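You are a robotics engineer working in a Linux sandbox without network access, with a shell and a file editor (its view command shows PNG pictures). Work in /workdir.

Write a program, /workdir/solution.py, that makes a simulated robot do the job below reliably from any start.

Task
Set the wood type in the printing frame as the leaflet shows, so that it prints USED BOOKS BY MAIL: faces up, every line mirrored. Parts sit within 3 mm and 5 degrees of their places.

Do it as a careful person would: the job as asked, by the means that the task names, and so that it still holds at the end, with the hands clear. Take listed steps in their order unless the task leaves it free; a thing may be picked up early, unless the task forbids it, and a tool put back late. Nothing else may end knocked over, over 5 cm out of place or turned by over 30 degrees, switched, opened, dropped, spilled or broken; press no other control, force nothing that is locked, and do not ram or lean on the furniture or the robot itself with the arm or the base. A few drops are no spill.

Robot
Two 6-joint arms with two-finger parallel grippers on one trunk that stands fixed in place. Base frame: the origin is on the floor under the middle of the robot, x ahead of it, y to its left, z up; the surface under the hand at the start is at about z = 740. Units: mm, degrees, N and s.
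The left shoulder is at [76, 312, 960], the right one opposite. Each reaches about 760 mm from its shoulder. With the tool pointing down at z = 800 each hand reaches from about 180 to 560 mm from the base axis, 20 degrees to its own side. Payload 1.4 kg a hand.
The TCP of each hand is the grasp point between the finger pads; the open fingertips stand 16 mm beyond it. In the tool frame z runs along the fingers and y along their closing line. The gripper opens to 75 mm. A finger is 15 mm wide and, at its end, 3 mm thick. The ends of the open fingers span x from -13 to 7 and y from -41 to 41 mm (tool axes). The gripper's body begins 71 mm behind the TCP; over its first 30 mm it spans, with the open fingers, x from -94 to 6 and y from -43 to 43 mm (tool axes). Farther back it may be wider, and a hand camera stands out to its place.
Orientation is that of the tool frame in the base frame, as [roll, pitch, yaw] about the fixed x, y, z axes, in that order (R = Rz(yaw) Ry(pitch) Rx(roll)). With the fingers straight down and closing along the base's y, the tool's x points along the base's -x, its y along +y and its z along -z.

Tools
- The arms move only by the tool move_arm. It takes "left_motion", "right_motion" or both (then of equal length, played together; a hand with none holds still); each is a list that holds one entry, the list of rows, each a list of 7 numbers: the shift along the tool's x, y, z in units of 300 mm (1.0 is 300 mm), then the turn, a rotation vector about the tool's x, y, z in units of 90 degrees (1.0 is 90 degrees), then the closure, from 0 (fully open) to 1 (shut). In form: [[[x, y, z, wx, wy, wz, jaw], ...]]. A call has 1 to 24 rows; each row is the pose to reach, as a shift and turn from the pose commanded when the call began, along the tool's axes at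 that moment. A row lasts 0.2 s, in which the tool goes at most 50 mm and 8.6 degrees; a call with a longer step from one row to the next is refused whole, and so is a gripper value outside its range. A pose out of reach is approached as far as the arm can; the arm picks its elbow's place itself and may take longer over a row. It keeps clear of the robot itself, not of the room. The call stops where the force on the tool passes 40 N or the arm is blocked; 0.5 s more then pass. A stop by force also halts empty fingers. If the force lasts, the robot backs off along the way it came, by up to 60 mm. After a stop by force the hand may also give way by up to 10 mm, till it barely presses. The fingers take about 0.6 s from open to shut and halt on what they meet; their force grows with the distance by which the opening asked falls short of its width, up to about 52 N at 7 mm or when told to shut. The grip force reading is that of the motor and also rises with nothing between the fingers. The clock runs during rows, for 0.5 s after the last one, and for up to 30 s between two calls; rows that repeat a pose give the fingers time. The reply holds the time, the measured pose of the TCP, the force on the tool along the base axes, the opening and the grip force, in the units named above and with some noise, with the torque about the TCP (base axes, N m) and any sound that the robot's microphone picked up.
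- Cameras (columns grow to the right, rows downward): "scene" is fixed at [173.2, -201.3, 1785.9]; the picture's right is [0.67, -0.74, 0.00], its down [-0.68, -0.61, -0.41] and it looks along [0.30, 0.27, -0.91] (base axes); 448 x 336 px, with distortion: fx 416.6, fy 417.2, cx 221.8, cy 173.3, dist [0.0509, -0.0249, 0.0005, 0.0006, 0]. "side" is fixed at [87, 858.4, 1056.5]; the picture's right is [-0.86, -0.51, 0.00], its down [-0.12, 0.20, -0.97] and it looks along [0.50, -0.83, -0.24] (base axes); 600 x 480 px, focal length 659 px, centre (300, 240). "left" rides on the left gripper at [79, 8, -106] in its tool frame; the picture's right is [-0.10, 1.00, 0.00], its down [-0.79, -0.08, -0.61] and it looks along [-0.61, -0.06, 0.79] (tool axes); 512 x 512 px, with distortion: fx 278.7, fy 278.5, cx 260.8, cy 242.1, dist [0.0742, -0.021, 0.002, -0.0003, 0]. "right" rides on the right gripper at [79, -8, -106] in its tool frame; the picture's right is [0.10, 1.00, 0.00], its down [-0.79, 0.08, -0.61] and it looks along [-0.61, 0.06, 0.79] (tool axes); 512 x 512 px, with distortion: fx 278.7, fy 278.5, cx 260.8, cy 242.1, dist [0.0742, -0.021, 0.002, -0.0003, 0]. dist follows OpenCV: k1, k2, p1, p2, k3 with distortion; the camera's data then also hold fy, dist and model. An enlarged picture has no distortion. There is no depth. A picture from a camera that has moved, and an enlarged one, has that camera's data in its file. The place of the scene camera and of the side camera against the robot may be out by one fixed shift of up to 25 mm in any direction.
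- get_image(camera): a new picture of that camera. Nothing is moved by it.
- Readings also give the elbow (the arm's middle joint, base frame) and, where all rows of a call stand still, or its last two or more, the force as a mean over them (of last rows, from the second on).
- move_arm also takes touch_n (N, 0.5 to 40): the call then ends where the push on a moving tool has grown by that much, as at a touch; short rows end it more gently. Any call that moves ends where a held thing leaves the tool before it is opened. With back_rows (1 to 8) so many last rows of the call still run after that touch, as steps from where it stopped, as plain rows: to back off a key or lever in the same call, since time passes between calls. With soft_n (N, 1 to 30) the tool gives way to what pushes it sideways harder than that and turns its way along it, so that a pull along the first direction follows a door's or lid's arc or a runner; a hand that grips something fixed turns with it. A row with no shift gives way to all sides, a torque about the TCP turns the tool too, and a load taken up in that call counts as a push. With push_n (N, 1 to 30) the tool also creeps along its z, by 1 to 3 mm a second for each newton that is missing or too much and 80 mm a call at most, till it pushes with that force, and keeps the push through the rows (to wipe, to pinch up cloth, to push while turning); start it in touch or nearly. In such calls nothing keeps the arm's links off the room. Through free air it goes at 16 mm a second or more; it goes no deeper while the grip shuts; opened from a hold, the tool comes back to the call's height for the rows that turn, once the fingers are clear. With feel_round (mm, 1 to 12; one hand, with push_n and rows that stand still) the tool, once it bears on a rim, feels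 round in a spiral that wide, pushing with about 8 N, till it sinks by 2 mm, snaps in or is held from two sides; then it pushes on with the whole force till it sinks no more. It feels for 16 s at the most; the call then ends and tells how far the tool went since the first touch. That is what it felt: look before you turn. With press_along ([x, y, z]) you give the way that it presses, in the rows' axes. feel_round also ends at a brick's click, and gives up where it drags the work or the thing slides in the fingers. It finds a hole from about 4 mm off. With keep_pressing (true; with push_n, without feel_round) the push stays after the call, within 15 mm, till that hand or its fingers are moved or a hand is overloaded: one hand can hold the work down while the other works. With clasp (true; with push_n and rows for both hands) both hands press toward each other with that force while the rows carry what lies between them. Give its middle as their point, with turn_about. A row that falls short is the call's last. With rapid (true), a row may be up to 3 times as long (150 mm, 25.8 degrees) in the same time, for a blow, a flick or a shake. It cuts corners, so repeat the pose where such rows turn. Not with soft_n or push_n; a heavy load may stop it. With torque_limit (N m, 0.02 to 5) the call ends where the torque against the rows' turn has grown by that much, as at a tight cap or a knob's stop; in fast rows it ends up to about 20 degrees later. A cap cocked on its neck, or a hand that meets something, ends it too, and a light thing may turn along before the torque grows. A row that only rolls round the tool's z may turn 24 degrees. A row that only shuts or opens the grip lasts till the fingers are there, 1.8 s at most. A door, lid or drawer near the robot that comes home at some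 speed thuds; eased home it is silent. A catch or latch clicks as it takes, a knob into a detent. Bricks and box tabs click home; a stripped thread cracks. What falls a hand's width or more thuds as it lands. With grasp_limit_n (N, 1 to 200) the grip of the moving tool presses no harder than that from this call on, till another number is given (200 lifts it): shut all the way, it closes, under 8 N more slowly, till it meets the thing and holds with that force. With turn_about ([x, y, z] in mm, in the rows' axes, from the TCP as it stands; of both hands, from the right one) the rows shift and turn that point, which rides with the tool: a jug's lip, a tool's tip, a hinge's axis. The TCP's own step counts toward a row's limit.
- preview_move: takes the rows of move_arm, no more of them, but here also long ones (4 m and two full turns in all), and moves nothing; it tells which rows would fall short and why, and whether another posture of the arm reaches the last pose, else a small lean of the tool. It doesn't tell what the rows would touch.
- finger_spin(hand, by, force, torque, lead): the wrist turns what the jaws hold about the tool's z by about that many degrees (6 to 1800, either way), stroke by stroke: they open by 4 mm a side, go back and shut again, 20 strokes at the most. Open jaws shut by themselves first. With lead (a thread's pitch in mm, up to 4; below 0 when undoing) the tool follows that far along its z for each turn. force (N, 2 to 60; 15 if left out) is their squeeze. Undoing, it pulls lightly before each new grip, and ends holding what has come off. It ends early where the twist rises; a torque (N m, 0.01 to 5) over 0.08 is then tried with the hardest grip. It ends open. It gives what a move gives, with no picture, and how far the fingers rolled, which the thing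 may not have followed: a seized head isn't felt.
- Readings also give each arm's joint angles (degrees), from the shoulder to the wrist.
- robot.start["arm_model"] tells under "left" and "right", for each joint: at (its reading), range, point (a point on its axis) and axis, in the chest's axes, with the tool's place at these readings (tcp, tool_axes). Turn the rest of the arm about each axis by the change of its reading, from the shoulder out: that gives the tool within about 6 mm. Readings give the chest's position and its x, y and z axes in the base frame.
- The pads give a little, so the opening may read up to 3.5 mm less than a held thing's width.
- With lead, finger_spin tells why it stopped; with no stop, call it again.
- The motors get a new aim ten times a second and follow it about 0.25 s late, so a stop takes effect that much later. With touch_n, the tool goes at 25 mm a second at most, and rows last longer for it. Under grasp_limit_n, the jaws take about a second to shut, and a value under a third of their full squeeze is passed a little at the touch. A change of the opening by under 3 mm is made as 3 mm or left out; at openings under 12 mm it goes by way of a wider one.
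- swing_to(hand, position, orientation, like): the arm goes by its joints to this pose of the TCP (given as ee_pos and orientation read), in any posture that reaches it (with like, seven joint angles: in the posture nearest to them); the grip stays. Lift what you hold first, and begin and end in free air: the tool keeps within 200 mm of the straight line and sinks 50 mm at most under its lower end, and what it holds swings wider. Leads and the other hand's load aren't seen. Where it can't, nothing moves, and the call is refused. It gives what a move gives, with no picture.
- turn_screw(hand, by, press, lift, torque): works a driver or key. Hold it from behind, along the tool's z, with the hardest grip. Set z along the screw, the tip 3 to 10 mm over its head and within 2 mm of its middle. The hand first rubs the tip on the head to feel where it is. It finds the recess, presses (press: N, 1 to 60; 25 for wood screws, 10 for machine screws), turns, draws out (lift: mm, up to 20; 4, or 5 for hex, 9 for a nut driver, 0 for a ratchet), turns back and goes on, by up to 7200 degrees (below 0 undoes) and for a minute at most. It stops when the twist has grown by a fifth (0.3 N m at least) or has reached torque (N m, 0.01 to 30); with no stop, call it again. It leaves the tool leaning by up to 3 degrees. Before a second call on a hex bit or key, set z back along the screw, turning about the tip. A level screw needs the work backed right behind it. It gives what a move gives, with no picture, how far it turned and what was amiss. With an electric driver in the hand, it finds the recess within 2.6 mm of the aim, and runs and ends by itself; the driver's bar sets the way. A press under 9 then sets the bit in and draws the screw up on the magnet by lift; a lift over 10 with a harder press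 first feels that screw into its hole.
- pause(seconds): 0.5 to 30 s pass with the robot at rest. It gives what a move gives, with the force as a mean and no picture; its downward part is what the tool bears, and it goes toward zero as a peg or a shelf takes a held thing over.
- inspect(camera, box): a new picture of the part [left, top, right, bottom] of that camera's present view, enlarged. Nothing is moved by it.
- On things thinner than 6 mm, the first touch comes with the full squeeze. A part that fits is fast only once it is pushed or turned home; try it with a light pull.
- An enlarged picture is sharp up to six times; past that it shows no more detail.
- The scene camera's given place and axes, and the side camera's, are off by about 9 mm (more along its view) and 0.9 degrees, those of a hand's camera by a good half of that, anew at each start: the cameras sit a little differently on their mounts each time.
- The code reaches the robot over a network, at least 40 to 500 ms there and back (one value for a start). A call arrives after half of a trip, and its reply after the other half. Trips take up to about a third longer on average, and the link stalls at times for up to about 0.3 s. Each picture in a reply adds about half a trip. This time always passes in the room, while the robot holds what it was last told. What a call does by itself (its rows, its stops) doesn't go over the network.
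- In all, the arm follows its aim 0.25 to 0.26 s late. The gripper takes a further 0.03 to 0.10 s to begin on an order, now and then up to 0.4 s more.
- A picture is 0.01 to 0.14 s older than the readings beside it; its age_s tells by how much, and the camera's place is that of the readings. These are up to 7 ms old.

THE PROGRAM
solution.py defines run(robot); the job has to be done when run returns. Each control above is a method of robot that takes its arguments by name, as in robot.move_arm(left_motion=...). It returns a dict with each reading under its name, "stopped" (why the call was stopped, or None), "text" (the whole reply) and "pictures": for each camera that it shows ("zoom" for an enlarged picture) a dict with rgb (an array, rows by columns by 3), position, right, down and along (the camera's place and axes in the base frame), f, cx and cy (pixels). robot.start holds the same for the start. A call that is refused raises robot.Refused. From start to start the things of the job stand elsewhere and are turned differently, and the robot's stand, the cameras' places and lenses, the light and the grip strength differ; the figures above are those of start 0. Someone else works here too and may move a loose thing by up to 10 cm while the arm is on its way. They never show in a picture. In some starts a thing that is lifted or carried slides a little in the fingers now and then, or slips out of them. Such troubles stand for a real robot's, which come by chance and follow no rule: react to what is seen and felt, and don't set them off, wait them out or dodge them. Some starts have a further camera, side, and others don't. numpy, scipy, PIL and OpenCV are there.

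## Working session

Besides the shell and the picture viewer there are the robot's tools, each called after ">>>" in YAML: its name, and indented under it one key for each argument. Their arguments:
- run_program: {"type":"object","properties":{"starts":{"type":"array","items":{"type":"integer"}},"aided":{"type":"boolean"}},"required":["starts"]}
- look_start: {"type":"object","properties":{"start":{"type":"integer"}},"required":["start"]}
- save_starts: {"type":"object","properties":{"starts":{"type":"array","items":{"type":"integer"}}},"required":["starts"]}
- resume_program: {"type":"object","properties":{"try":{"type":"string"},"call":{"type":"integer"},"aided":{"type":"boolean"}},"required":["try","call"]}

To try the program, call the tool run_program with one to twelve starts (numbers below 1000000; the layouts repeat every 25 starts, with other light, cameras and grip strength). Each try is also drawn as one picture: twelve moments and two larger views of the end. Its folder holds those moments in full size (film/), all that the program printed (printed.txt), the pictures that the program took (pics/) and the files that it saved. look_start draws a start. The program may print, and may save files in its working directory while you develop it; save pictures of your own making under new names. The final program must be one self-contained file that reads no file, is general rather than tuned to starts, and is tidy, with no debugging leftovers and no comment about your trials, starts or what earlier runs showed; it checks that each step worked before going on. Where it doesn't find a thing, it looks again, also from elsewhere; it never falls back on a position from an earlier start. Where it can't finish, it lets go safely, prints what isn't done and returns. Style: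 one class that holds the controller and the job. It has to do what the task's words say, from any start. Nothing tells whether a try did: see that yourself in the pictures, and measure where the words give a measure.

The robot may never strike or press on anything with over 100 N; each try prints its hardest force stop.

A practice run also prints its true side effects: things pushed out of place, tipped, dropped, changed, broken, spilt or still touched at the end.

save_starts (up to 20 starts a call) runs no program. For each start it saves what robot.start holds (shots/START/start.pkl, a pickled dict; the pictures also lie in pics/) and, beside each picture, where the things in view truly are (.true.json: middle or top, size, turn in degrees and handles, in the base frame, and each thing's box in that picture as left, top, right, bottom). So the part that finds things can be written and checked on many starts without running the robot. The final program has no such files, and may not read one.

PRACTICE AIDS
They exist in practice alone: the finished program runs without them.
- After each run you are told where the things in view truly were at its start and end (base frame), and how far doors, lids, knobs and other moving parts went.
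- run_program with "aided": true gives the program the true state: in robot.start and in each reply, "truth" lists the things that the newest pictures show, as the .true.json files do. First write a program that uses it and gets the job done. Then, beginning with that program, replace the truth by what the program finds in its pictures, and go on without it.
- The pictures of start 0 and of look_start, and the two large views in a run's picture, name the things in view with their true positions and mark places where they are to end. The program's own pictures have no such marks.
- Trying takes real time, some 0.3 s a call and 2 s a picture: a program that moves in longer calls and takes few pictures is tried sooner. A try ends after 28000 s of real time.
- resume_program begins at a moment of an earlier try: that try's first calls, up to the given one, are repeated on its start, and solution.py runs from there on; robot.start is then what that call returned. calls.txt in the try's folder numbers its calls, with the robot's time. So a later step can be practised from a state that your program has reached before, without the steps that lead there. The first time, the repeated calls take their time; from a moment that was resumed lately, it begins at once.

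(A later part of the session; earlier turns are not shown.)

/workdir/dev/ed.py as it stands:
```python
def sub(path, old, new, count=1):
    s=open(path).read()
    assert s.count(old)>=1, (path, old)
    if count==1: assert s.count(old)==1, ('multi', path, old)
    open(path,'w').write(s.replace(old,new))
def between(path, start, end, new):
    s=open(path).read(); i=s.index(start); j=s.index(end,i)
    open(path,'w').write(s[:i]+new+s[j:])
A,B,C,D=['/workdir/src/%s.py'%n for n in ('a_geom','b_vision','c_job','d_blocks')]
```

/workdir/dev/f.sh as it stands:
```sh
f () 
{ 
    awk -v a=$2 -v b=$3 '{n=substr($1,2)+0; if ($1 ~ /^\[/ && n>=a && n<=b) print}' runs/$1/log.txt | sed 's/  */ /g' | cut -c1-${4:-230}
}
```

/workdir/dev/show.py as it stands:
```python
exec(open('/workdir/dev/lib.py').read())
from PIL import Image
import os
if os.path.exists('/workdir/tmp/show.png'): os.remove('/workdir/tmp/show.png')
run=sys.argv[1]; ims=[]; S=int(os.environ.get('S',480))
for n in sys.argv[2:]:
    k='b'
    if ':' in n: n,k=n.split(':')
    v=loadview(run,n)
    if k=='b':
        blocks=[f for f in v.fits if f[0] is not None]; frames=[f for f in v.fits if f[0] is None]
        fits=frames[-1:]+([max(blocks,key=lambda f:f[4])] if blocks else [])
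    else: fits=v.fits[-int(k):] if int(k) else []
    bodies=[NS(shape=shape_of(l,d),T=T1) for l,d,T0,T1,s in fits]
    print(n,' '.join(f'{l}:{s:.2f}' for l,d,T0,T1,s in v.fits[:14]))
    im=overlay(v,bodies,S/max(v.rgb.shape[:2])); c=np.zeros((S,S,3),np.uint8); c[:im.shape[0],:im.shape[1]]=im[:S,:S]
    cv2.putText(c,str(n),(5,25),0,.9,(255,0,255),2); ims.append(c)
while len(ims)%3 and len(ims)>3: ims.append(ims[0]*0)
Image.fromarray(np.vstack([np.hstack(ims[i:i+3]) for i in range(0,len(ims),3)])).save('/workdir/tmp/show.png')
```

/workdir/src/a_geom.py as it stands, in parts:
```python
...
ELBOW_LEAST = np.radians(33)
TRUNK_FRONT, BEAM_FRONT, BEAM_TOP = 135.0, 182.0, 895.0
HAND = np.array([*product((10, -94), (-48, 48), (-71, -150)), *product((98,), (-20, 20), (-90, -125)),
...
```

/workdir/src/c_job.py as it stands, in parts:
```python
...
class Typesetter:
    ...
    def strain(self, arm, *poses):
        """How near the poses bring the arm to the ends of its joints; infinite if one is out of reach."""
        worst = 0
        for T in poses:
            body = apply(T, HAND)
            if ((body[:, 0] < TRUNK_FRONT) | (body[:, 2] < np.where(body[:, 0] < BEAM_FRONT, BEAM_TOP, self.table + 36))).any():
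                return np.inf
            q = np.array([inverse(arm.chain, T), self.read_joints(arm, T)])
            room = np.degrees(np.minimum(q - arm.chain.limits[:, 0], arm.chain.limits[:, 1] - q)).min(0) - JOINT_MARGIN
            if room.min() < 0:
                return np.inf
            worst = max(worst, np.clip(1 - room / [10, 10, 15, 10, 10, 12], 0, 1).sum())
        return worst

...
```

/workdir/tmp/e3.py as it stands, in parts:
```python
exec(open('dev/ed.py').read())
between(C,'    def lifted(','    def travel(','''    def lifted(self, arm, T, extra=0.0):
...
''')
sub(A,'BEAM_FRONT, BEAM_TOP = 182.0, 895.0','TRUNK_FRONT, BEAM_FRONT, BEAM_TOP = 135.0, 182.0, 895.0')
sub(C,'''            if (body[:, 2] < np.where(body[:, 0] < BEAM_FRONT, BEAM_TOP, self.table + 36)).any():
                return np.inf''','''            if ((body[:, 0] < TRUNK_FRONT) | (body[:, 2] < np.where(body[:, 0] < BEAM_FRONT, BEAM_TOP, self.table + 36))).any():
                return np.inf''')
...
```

View /workdir/runs/028_start11/film.png

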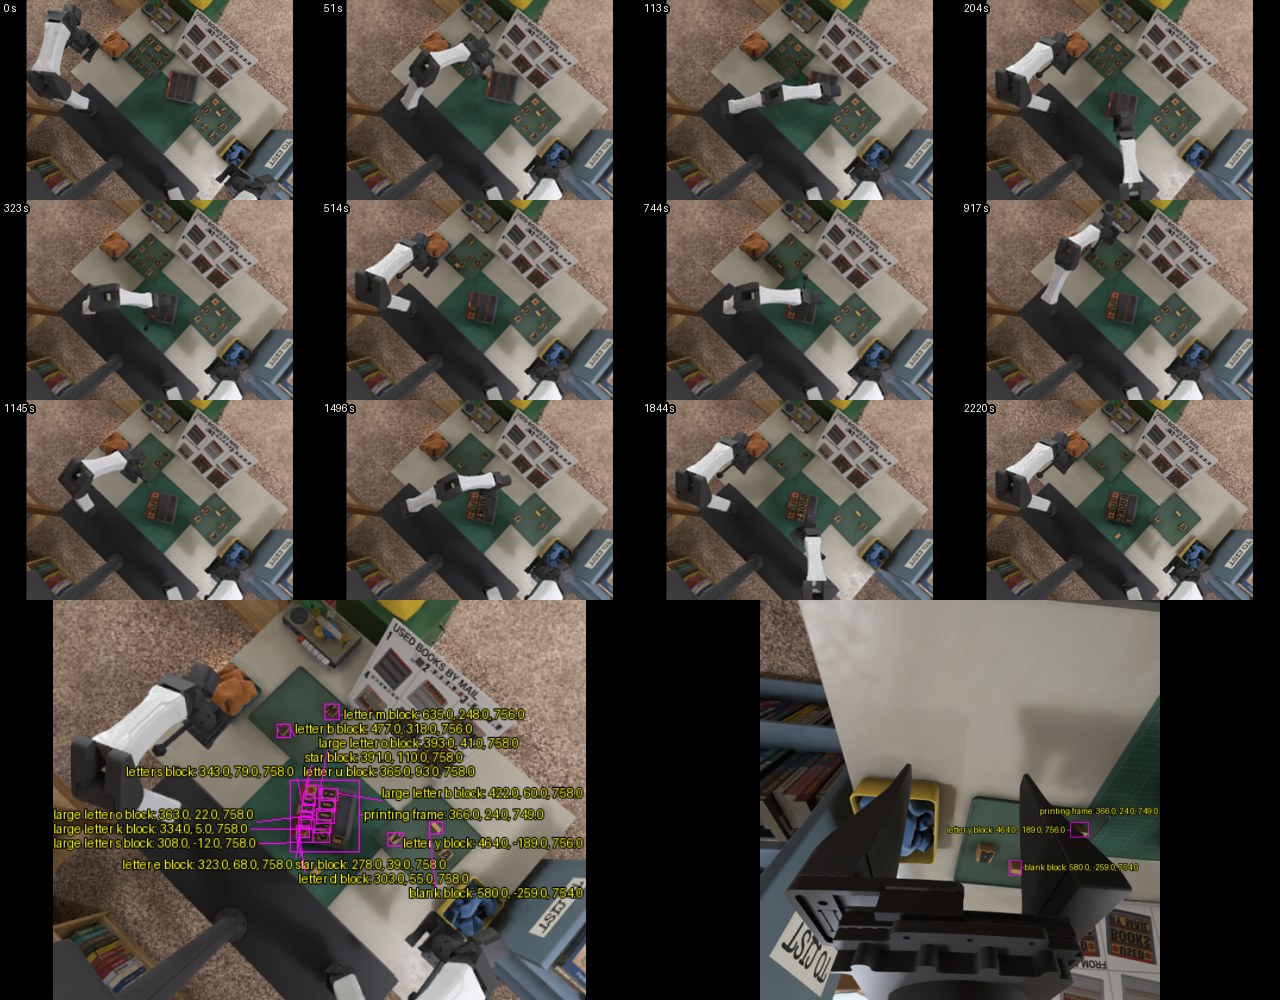

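```bash
cd /workdir && cat > tmp/e4.py <<'E'
exec(open('dev/ed.py').read())
sub(A,'TRUNK_FRONT, BEAM_FRONT, BEAM_TOP = 135.0, 182.0, 895.0','BEAM_FRONT, BEAM_TOP = 182.0, 895.0')
sub(C,'''            if ((body[:, 0] < TRUNK_FRONT) | (body[:, 2] < np.where(body[:, 0] < BEAM_FRONT, BEAM_TOP, self.table + 36))).any():
                return np.inf''','''            if (body[:, 2] < np.where(body[:, 0] < BEAM_FRONT, BEAM_TOP, self.table + 36)).any():
                return np.inf''')
E
python3 tmp/e4.py; . dev/f.sh; f 028_start11 158 178 200; f 028_start11 944 951 200;  S=600 python3 dev/show.py 028_start11 971:0 973:0
```

```text
[158 295s] drive left 1 <[281. 41.6 787.4] ty30.5 t8.9> miss [0.3 0.3 1.7] [-0.1 -0.1 0.1] lead [ 0.2 -1.5 0. -0.1 0.1 -0.1] F [-1.3, 0.5, -0.1] w 35.4
[159 296s] drive left 1 <[281. 41.6 787.4] ty30.5 t8.9> miss [-0. 0.1 0.1] [0. 0. 0.] lead [ 0.2 -1.7 -0.1 -0.1 0.1 -0.2] F [-0.4, 0.5, 0.7] w 35.4
[160 296s] look left [279.7 40.4 759. ] 90 f 422
[160 296s] row [ 0.2 1. -1.8 0.1 0.1 -0.2] 0.52 7
[160 296s] hold [ 1.1 -0.2 -23.6 0.4 1.5 0.5] score 0.89 8
[160 296s] held [ 3. 2.7 18.8 9.2 -0.1 0. ]
[160 296s] -> <[367. 26.2 738.2] y31.1 t0.2>
[161 301s] drive left 10 <[282.5 40.1 773.7] ty30.7 t1.4> miss [-2.3 1. 2.4] [ 0.7 1.1 -0.1] lead [ 0.2 -1.7 -0.1 -0.1 0.1 -0.2] F [1.4, 1.4, 12.0] w 35.4
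[162 301s] look left [279.7 40.4 759. ] 90 f 402
[162 301s] row [-2. 0.6 -0.2 -0. -0.1 -0.4] 0.44 7
[162 301s] hold [ 0.9 0.3 -23.2 0.6 1.5 0.4] score 0.85 23
[162 301s] held [ 3.7 -0.1 6.2 1.5 0.8 0. ]
[163 304s] drive left 2 <[272.6 37.3 774.6] ty30.6 t1.7> miss [5.7 2.9 1.8] [ 1.1 -1. -0.1] lead [ 0.2 -1.7 -0.1 -0.1 0.1 -0.2] F [4.3, 2.6, 13.1] w 35.4
[163 304s] release left 4.50
[164 306s] grip left (np.float64(45.0),) 45.4 0.1
[165 308s] drive left 1 <[280.1 41.1 811. ] ty30.6 t3.4> miss [-0.6 -1.4 -1.9] [-0.3 0.3 0.1] lead [ 0.8 -0.3 1.9 0.2 -0.2 -0.2] F [-0.1, -0.4, -1.1] w 45.4
[166 308s] look left [279.7 40.4 759. ] 90 f 465
[166 308s] row [-0.7 0.1 -0.2 -0.1 0.4 -0.2] 0.61 7
[166 308s] seat slot(star,-67,59) ok [ 5.1 0.2 2.3 -0.1 0.7 -0.1] 0.75 face 0.87
[166 308s] CK advance
[166 308s] advance slot(star,-67,59)
[166 308s] press slot(star,-67,59)
[167 310s] grip left (22,) 22.4 0.1
[168 312s] drive left 3 <[282.3 42. 810. ] ty31.4 t0.0> miss [1. 0.6 2.3] [-0.1 -0.6 0.1] lead [-0.2 -0.9 -0.5 0.3 0.4 -0.3] F [0.7, 0.2, 0.0] w 22.4
[169 312s] look left [279.7 40.4 759. ] 90 f 465
[169 312s] row [0.7 1.2 0.5 0.3 0.3 0. ] 0.65 7
[170 314s] drive left 1 <[282.6 43.2 799.2] ty31.4 t0.4> miss [-0.6 -0.1 -1.1] [ 0.3 -0. -0.4] lead [ 0.4 -0.8 0.5 -0. 0.4 0.1] F [0.5, 0.2, 0.4] w 22.4
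[171 316s] drive left 1 <[282.6 43.2 783.2] ty31.4 t0.4> miss [-1.1 -0.5 3. ] [-0. 0.5 0.1] lead [ 0.4 -0.8 0.5 -0. 0.4 0.1] F [0.8, 0.7, 7.5] w 22.4
[172 317s] drive left 1 <[282.6 43.2 777.2] ty31.4 t0.4> miss [-2. -0.7 7.6] [-0.3 1.1 -0. ] lead [ 0.4 -0.8 0.5 -0. 0.4 0.1] F [0.4, 3.4, 23.3] w 22.4
[173 318s] drive left 1 <[282.6 43.2 790.2] ty31.4 t0.4> miss [-1.4 -0. -1.3] [-0.3 0.7 -0.1] lead [ 0.4 -0.8 0.5 -0. 0.4 0.1] F [1.3, 0.2, -0.3] w 22.4
[174 319s] grip left (45,) 45.4 0.1
[175 320s] drive left 1 <[282.1 42.9 802.5] ty31.7 t1.0> miss [-0.4 0.1 -0.4] [0.3 0.4 0. ] lead [ 0.8 -0.9 0.9 -0.3 -0. 0.1] F [-0.5, 0.5, -0.8] w 45.4
[176 320s] look left [279.7 40.4 759. ] 90 f 452
[176 320s] row [-1.9 1.1 1.1 0.6 0.2 -0.2] 0.68 7
[176 320s] seat slot(star,-67,59) ok [ 4.5 -0.1 0.8 -0.4 1.3 0. ] 0.69 face 0.87
[176 320s] CK advance
[176 320s] advance slot(D,-38,59)
[176 320s] plan {shape=D T=<[ 459. -259. 741.7] y-92.4 t1.3> score=0.89} slot(D,-38,59)
[176 320s] -> {cost=0.09 way={arm=right hold=<[-1.9 0. 25. ] ty-0.0 t0.8> width=36.00 slack=8 cost=0.09 direct=True} rest=None}
[176 320s] pick {shape=D T=<[ 459. -259. 741.7] y-92.4 t1.3> score=0.89} {arm=right hold=<[-1.9 0. 25. ] ty-0.0 t0.8> width=36.00 slack=8 cost=0.09 direct=True}
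[177 323s] grip right (np.float64(52.0),) 52.0 0.0
[178 328s] drive left 16 <[260. 400. 910.] ty0.0 t0.0> miss [ 2. -1.4 -0.2] [-0.2 -0.1 0. ] lead [-1.2 0.6 1.1 -0.1 0.1 0. ] F [1.0, 0.0, -0.6] w 45.4
[944 1800s] drive left 2 <[316.4 186.2 766.6] ty-30.5 t0.0> miss [0.1 1.3 1.7] [-0. -0.2 0.1] lead [ 0.6 -0.2 1.1 0. -0.2 -0. ] F [-0.4, -0.1, 0.7] w 52.4
[945 1801s] drive left 1 <[316.4 186.2 766.6] ty-30.5 t0.0> miss [0.1 1.3 1.7] [-0. -0.2 0.1] lead [ 0.6 -1.5 -0.6 0.1 0. -0.1] F [-1.0, 0.2, 0.0] w 52.4
[946 1802s] drive left 1 <[316.4 186.2 766.6] ty-30.5 t0.0> miss [ 0.7 -0.1 -1. ] [ 0. -0.1 -0.1] lead [-0.1 -1.4 0.4 0. 0.1 0. ] F [0.6, 0.1, 0.8] w 52.4
[947 1804s] grip left (0, 20) 35.2 19.1
[948 1805s] drive left 1 <[317.4 185.8 811.1] ty-30.6 t0.1> miss [-1.5 -0.4 -1.1] [ 0. 0. -0.1] lead [ 1.4 -0.9 1.5 0. 0.1 0.1] F [-0.1, 1.0, -0.4] w 35.2
[948 1805s] -> True
[948 1805s] CK insert
[948 1805s] insert left slot(I,-54,-59)
[949 1810s] drive left 16 <[264.1 32.7 813.5] ty46.5 t9.0> miss [-0.6 -0.7 0.7] [-0. 0.2 -0.2] lead [ 2. -0.2 0.8 0. -0.2 0.4] F [-0.8, 0.8, -0.4] w 35.2
[949 1810s] DROP I <[267.6 30.7 789.6] y46.3 t8.8> in frame [-85.2 59.8 74.2]
[950 1811s] grip left (np.float64(44.0),) 44.2 0.1
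[951 1812s] grip left (0,) 0.0 38.8
[951 1812s] !! insert RuntimeError('dropped I')
[951 1812s] !! advance RuntimeError('dropped I')
[951 1812s] CK take_stock
[951 1812s] take_stock
[951 1812s] free_hands
971 None:0.00
973 None:0.81
```

View /workdir/tmp/show.png

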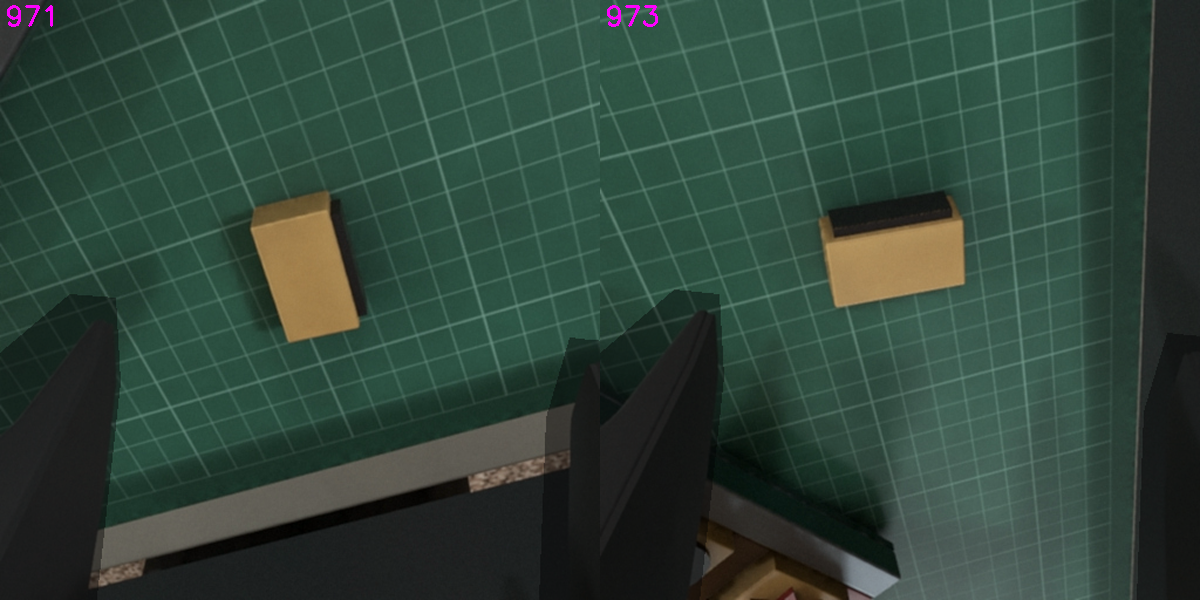

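```bash
cd /workdir; ls; ls src dev runs; wc -l src/*; cat dev/build.sh; cat src/a_geom.py
```

```text
dev
pics
runs
shots
solution.py
src
start0
tmp
dev:
base.py
bench.py
build.sh
dbg.py
e1.py
e2.py
e3.py
e4.py
e5.py
ed.py
edges.py
ex.py
f.sh
harness.py
job.py
lib.py
mis.py
mkbench.py
sheet.py
show.py
t1.py
t10.py
t11.py
t12.py
t13.py
t14.py
t15.py
t16.py
t17.py
t18.py
t19.py
t2.py
t20.py
t21.py
t22.py
t23.py
t24.py
t25.py
t26.py
t27.py
t28.py
t29.py
t3.py
t30.py
t31.py
t32.py
t33.py
t34.py
t35.py
t36.py
t37.py
t38.py
t39.py
t4.py
t40.py
t41.py
t42.py
t43.py
t44.py
t45.py
t46.py
t5.py
t6.py
t7.py
t8.py
t9.py
t_blocks.py
t_frame.py
t_geom.py
t_glyph.py
t_glyph2.py
t_kin.py
t_stick.py
tl.py
vis.py

runs:
002_start0
003_start1
004_start0
005_start0
006_start0
007_start0
008_start0
009_start0
010_start1
011_start1
012_start1
013_start1
014_start1
015_start1
016_start1
017_start1
018_start1
019_start0
019_start1
020_start0
020_start1
020_start2
020_start3
021_start3
022_start3
022_start4
022_start5
022_start6
022_start7
022_start8
023_start3
024_start3
025_start5
026_start6
027_start10
027_start11
027_start8
027_start9
028_start10
028_start11
028_start3
028_start9

src:
a_geom.py
b_vision.py
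c_job.py
d_blocks.py
  180 src/a_geom.py
  508 src/b_vision.py
  459 src/c_job.py
  603 src/d_blocks.py
 1750 total
#!/bin/bash
# build.sh [final | dev "python body" [run call]]
cd /workdir
cat src/a_geom.py src/b_vision.py src/c_job.py src/d_blocks.py > solution.py
if [ "$1" = dev ]; then
  cat dev/harness.py >> solution.py
  if [ -n "$3" ]; then echo "RESUME=('/workdir/runs/$3',$4)" >> solution.py; else echo "RESUME=None" >> solution.py; fi
  echo "def dev_main(job):" >> solution.py
  echo "${2:-job.work()}" | sed 's/^/    /' >> solution.py
fi
python3 -c "import ast;ast.parse(open('solution.py').read())"
"""Sets wood type in a printing frame so that it prints USED BOOKS BY MAIL.

Lengths are in mm. A pose is a 4 x 4 matrix. The frame's x runs along its rows and its y toward
the HEAD rail; a block's x runs across its letter, its y toward the letter's top, its z to the face.
"""
from collections import Counter
from itertools import islice, product
from types import SimpleNamespace as NS

import cv2
import numpy as np
from numpy.linalg import inv, norm
from scipy.optimize import least_squares
from scipy.spatial.transform import Rotation

# The forme as the leaflet shows it from above: each row's y, its blocks' depth, letters and widths.
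LINES = [(58.6, 36, "*DESU*", (32, 27, 21, 24, 28, 32)),
         (0.0, 48, "SKOOB", (29, 33, 35, 35, 32)),
         (-58.6, 36, "LIAM YB", (22, 13, 29, 34, 15, 26, 25))]
SYMMETRIC = "*OI "
BODY_H, TYPE_H = 20.0, 23.0
FLOOR, RIM, WALL, HALF_ROW, PLAY = 7.0, 19.0, 14.0, 83.0, 0.6
TABLE = 740.0

# Mirrored outlines, in per cent of the half size of the letter.
GLYPHS = {
    "*": "0,-93 -28,-44 -89,-46 -56,0 -89,46 -28,44 0,93 28,44 89,46 56,0 89,-46 28,-44",
    "A": "-100,-100 -63,100 63,100 100,-100 29,-100 23,-68 -23,-68 -29,-100/-17,-35 17,-35 0,70",
    "B": "-68,-91 -89,-76 -100,-49 -100,-25 -92,-6 -78,5 -55,11 -83,21 -95,34 -95,64 -85,82 -64,94 "
         "-34,100 100,100 100,-100 -21,-100 -46,-97/20,-66 20,-7 -10,-8 -20,-17 -20,-52 -12,-62/"
         "20,24 20,69 -4,69 -15,63 -15,33 -5,25",
    "D": "-78,-87 -95,-66 -100,-39 -100,61 -89,80 -68,93 -36,100 100,100 100,-100 -25,-100 -51,-97/"
         "18,-65 18,66 -12,63 -20,51 -20,-54 -12,-62",
    "E": "-100,-100 -100,-61 -1,-61 -1,-15 -90,-15 -90,23 -1,23 -1,61 -94,61 -94,100 100,100 100,-100",
    "I": "-100,-100 -100,100 100,100 100,-100",
    "K": "-100,-100 -48,8 -90,100 -13,100 23,22 23,100 100,100 100,-100 23,-100 23,-8 -20,-100",
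    "L": "-100,-100 -100,-65 0,-65 0,100 100,100 100,-100",
    "M": "-100,-100 -100,100 -22,100 0,-24 22,100 100,100 100,-100 53,-100 53,38 23,-100 -23,-100 "
         "-53,38 -53,-100",
    "O": "-42,-97 -74,-87 -90,-73 -100,-50 -100,50 -90,75 -74,87 -42,97 0,100 42,97 74,87 90,75 "
         "100,50 100,-50 90,-73 74,-87 42,-97 0,-100/0,-64 14,-60 19,-50 19,50 14,60 0,64 -14,60 "
         "-19,50 -19,-50 -14,-60",
    "S": "-31,-100 -67,-91 -86,-78 -100,-55 -100,-28 -91,-15 -77,-3 11,41 21,53 11,63 -6,64 -16,56 "
         "-16,42 -96,42 -96,56 -84,78 -62,92 -23,100 23,100 62,92 85,80 97,61 97,39 75,15 -9,-27 "
         "-19,-38 -19,-58 -3,-64 14,-61 19,-53 19,-25 99,-25 98,-58 85,-79 62,-92 22,-100",
    "U": "-75,-87 -93,-70 -100,-52 -100,100 -21,100 -21,-50 -14,-61 0,-64 14,-61 21,-50 21,100 "
         "100,100 100,-52 93,-70 75,-87 39,-97 0,-100 -39,-97",
    "Y": "-37,-100 -37,-33 -100,100 -23,100 0,35 23,100 100,100 37,-33 37,-100",
}

# Materials and their colours as log(red / green), log(blue / green).
GROUND, STEEL, BROWN, RED, WOOD, INK = range(6)
CHROMA = np.array([[-.3, -.15], [-.02, .05], [.26, -.2], [.95, -.12], [.23, -.5], [0, 0]])
PALE = np.array([.02, -.07])


# ---------------------------------------------------------------- geometry

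def pose(R=np.eye(3), p=(0, 0, 0)):
    T = np.eye(4)
    T[:3, :3], T[:3, 3] = R, p
    return T


def shift(*p):
    return pose(p=p)


def rotation(vector):
    return cv2.Rodrigues(np.asarray(vector, float))[0]


def about(axis, degrees):
    return rotation(np.radians(degrees) * np.eye(3)["xyz".index(axis)])


def turn_of(T):
    return Rotation.from_matrix(T[:3, :3]).as_rotvec(degrees=True)


def yaw_of(T):
    return np.degrees(np.arctan2(T[1, 0] - T[0, 1], T[0, 0] + T[1, 1]))


def tilt_of(T):
    return np.degrees(np.arccos(np.clip(T[2, 2], -1, 1)))


def apply(T, points):
    return np.asarray(points, float) @ T[:3, :3].T + T[:3, 3]


def nudge(T, d):
    """T shifted (mm) and turned (degrees) in its own axes."""
    return T @ pose(rotation(np.radians(d[3:])), d[:3])


def offset(A, B):
    """The nudge that takes A to B."""
    D = inv(A) @ B
    return np.r_[D[:3, 3], turn_of(D)]


def downward(yaw, tilt=0):
    """A hand's orientation: fingers down, then leaning away from the camera's side by tilt."""
    return about("z", yaw) @ np.diag([-1., 1., -1.]) @ about("y", -tilt)


def pinch_pose(R, point, height):
    """The hand's pose in orientation R with its pads over point and its fingertips down at height."""
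    lowest = min((R @ [corner, 0, 16])[2] for corner in (-7, 6))
    return pose(R, np.r_[point - (R @ [-2, 0, 12])[:2], height - lowest])


def angle_about(axis, a, b):
    return np.arctan2(axis @ np.cross(a, b), a @ b - (a @ axis) * (b @ axis))


# ---------------------------------------------------------------- arm kinematics

JOINTS = [0, 1, 3, 4, 5, 6]
JOINT_MARGIN = np.array([10, 5, 35, 3, 10, 5])      # a nearly straight elbow may snap through
ELBOW_LEAST = np.radians(33)
BEAM_FRONT, BEAM_TOP = 182.0, 895.0
HAND = np.array([*product((10, -94), (-48, 48), (-71, -150)), *product((98,), (-20, 20), (-90, -125)),
                 (0, -61, -90), (0, 61, -90)])


def make_chain(model, chest):
    axes = np.array(model["axis"])[JOINTS] @ chest[:3, :3].T
    axes /= norm(axes, axis=1, keepdims=True)
    points = apply(chest, np.array(model["point"])[JOINTS])
    tip = chest @ pose(Rotation.from_matrix(np.transpose(model["tool_axes"])).as_matrix(), model["tcp"])
    return NS(at=np.radians(model["at"])[JOINTS], limits=np.radians(model["range"])[JOINTS], axes=axes,
              points=points, tip=tip, wrist=points[4] + axes[4] * (axes[4] @ (points[5] - points[4])))


def forward(chain, q):
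    """The tool's pose, and the lever (m) of the hand's weight about each joint."""
    T, axes, points = np.eye(4), [], []
    for axis, point, angle in zip(chain.axes, chain.points, q - chain.at):
        axes.append(T[:3, :3] @ axis)
        points.append(apply(T, point))
        R = rotation(axis * angle)
        T = T @ pose(R, point - R @ point)
    T = T @ chain.tip
    axes, reach = np.array(axes), apply(T, [-40, 0, -110]) - np.array(points)
    return T, (axes[:, 1] * reach[:, 0] - axes[:, 0] * reach[:, 1]) / 1000


def inverse(chain, T):
    """Joint angles for a pose of the tool, elbow up; the arm is stretched out if that is too far."""
    (swivel, pitch, _, _, lean, roll), (base, shoulder, elbow, knuckle, _, _) = chain.axes, chain.points
    M = T @ inv(chain.tip)
    wrist = apply(M, chain.wrist) - base
    d1 = angle_about(swivel, chain.wrist - base, wrist)
    back = rotation(-swivel * d1)
    R = back @ M[:3, :3]
    now = angle_about(lean, pitch, roll)
    d5 = np.sign(now) * np.arccos(np.clip(pitch @ R @ roll, -1, 1)) - now
    d234 = angle_about(pitch, rotation(lean * d5) @ roll, R @ roll)
    d6 = angle_about(roll, lean, rotation(-lean * d5) @ rotation(-pitch * d234) @ R @ lean)
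    span = back @ wrist + base + rotation(pitch * d234) @ (knuckle - chain.wrist) - shoulder
    upper, fore = elbow - shoulder, knuckle - elbow
    now = angle_about(pitch, upper, fore)
    cosine = (span @ span - upper @ upper - fore @ fore) / (2 * norm(upper) * norm(fore))
    d3 = np.sign(now) * np.arccos(np.clip(cosine, -1, 1)) - now
    d2 = angle_about(pitch, upper + rotation(pitch * d3) @ fore, span)
    return (chain.at + [d1, d2, d3, d234 - d2 - d3, d5, d6] + np.pi) % (2 * np.pi) - np.pi


def joint_error(chain, flaws, q):
    """True minus read joint angles: a fixed offset plus the sag under the hand's weight."""
    return np.radians(flaws[:6] + np.r_[0, flaws[6:9], 0, 0] * forward(chain, q)[1])


def true_pose(chain, flaws, q, T):
    """Where something on the hand truly is that the readings put at T; the last flaws shift the whole arm."""
    return shift(*flaws[9:]) @ forward(chain, q + joint_error(chain, flaws, q))[0] @ inv(forward(chain, q)[0]) @ T
```

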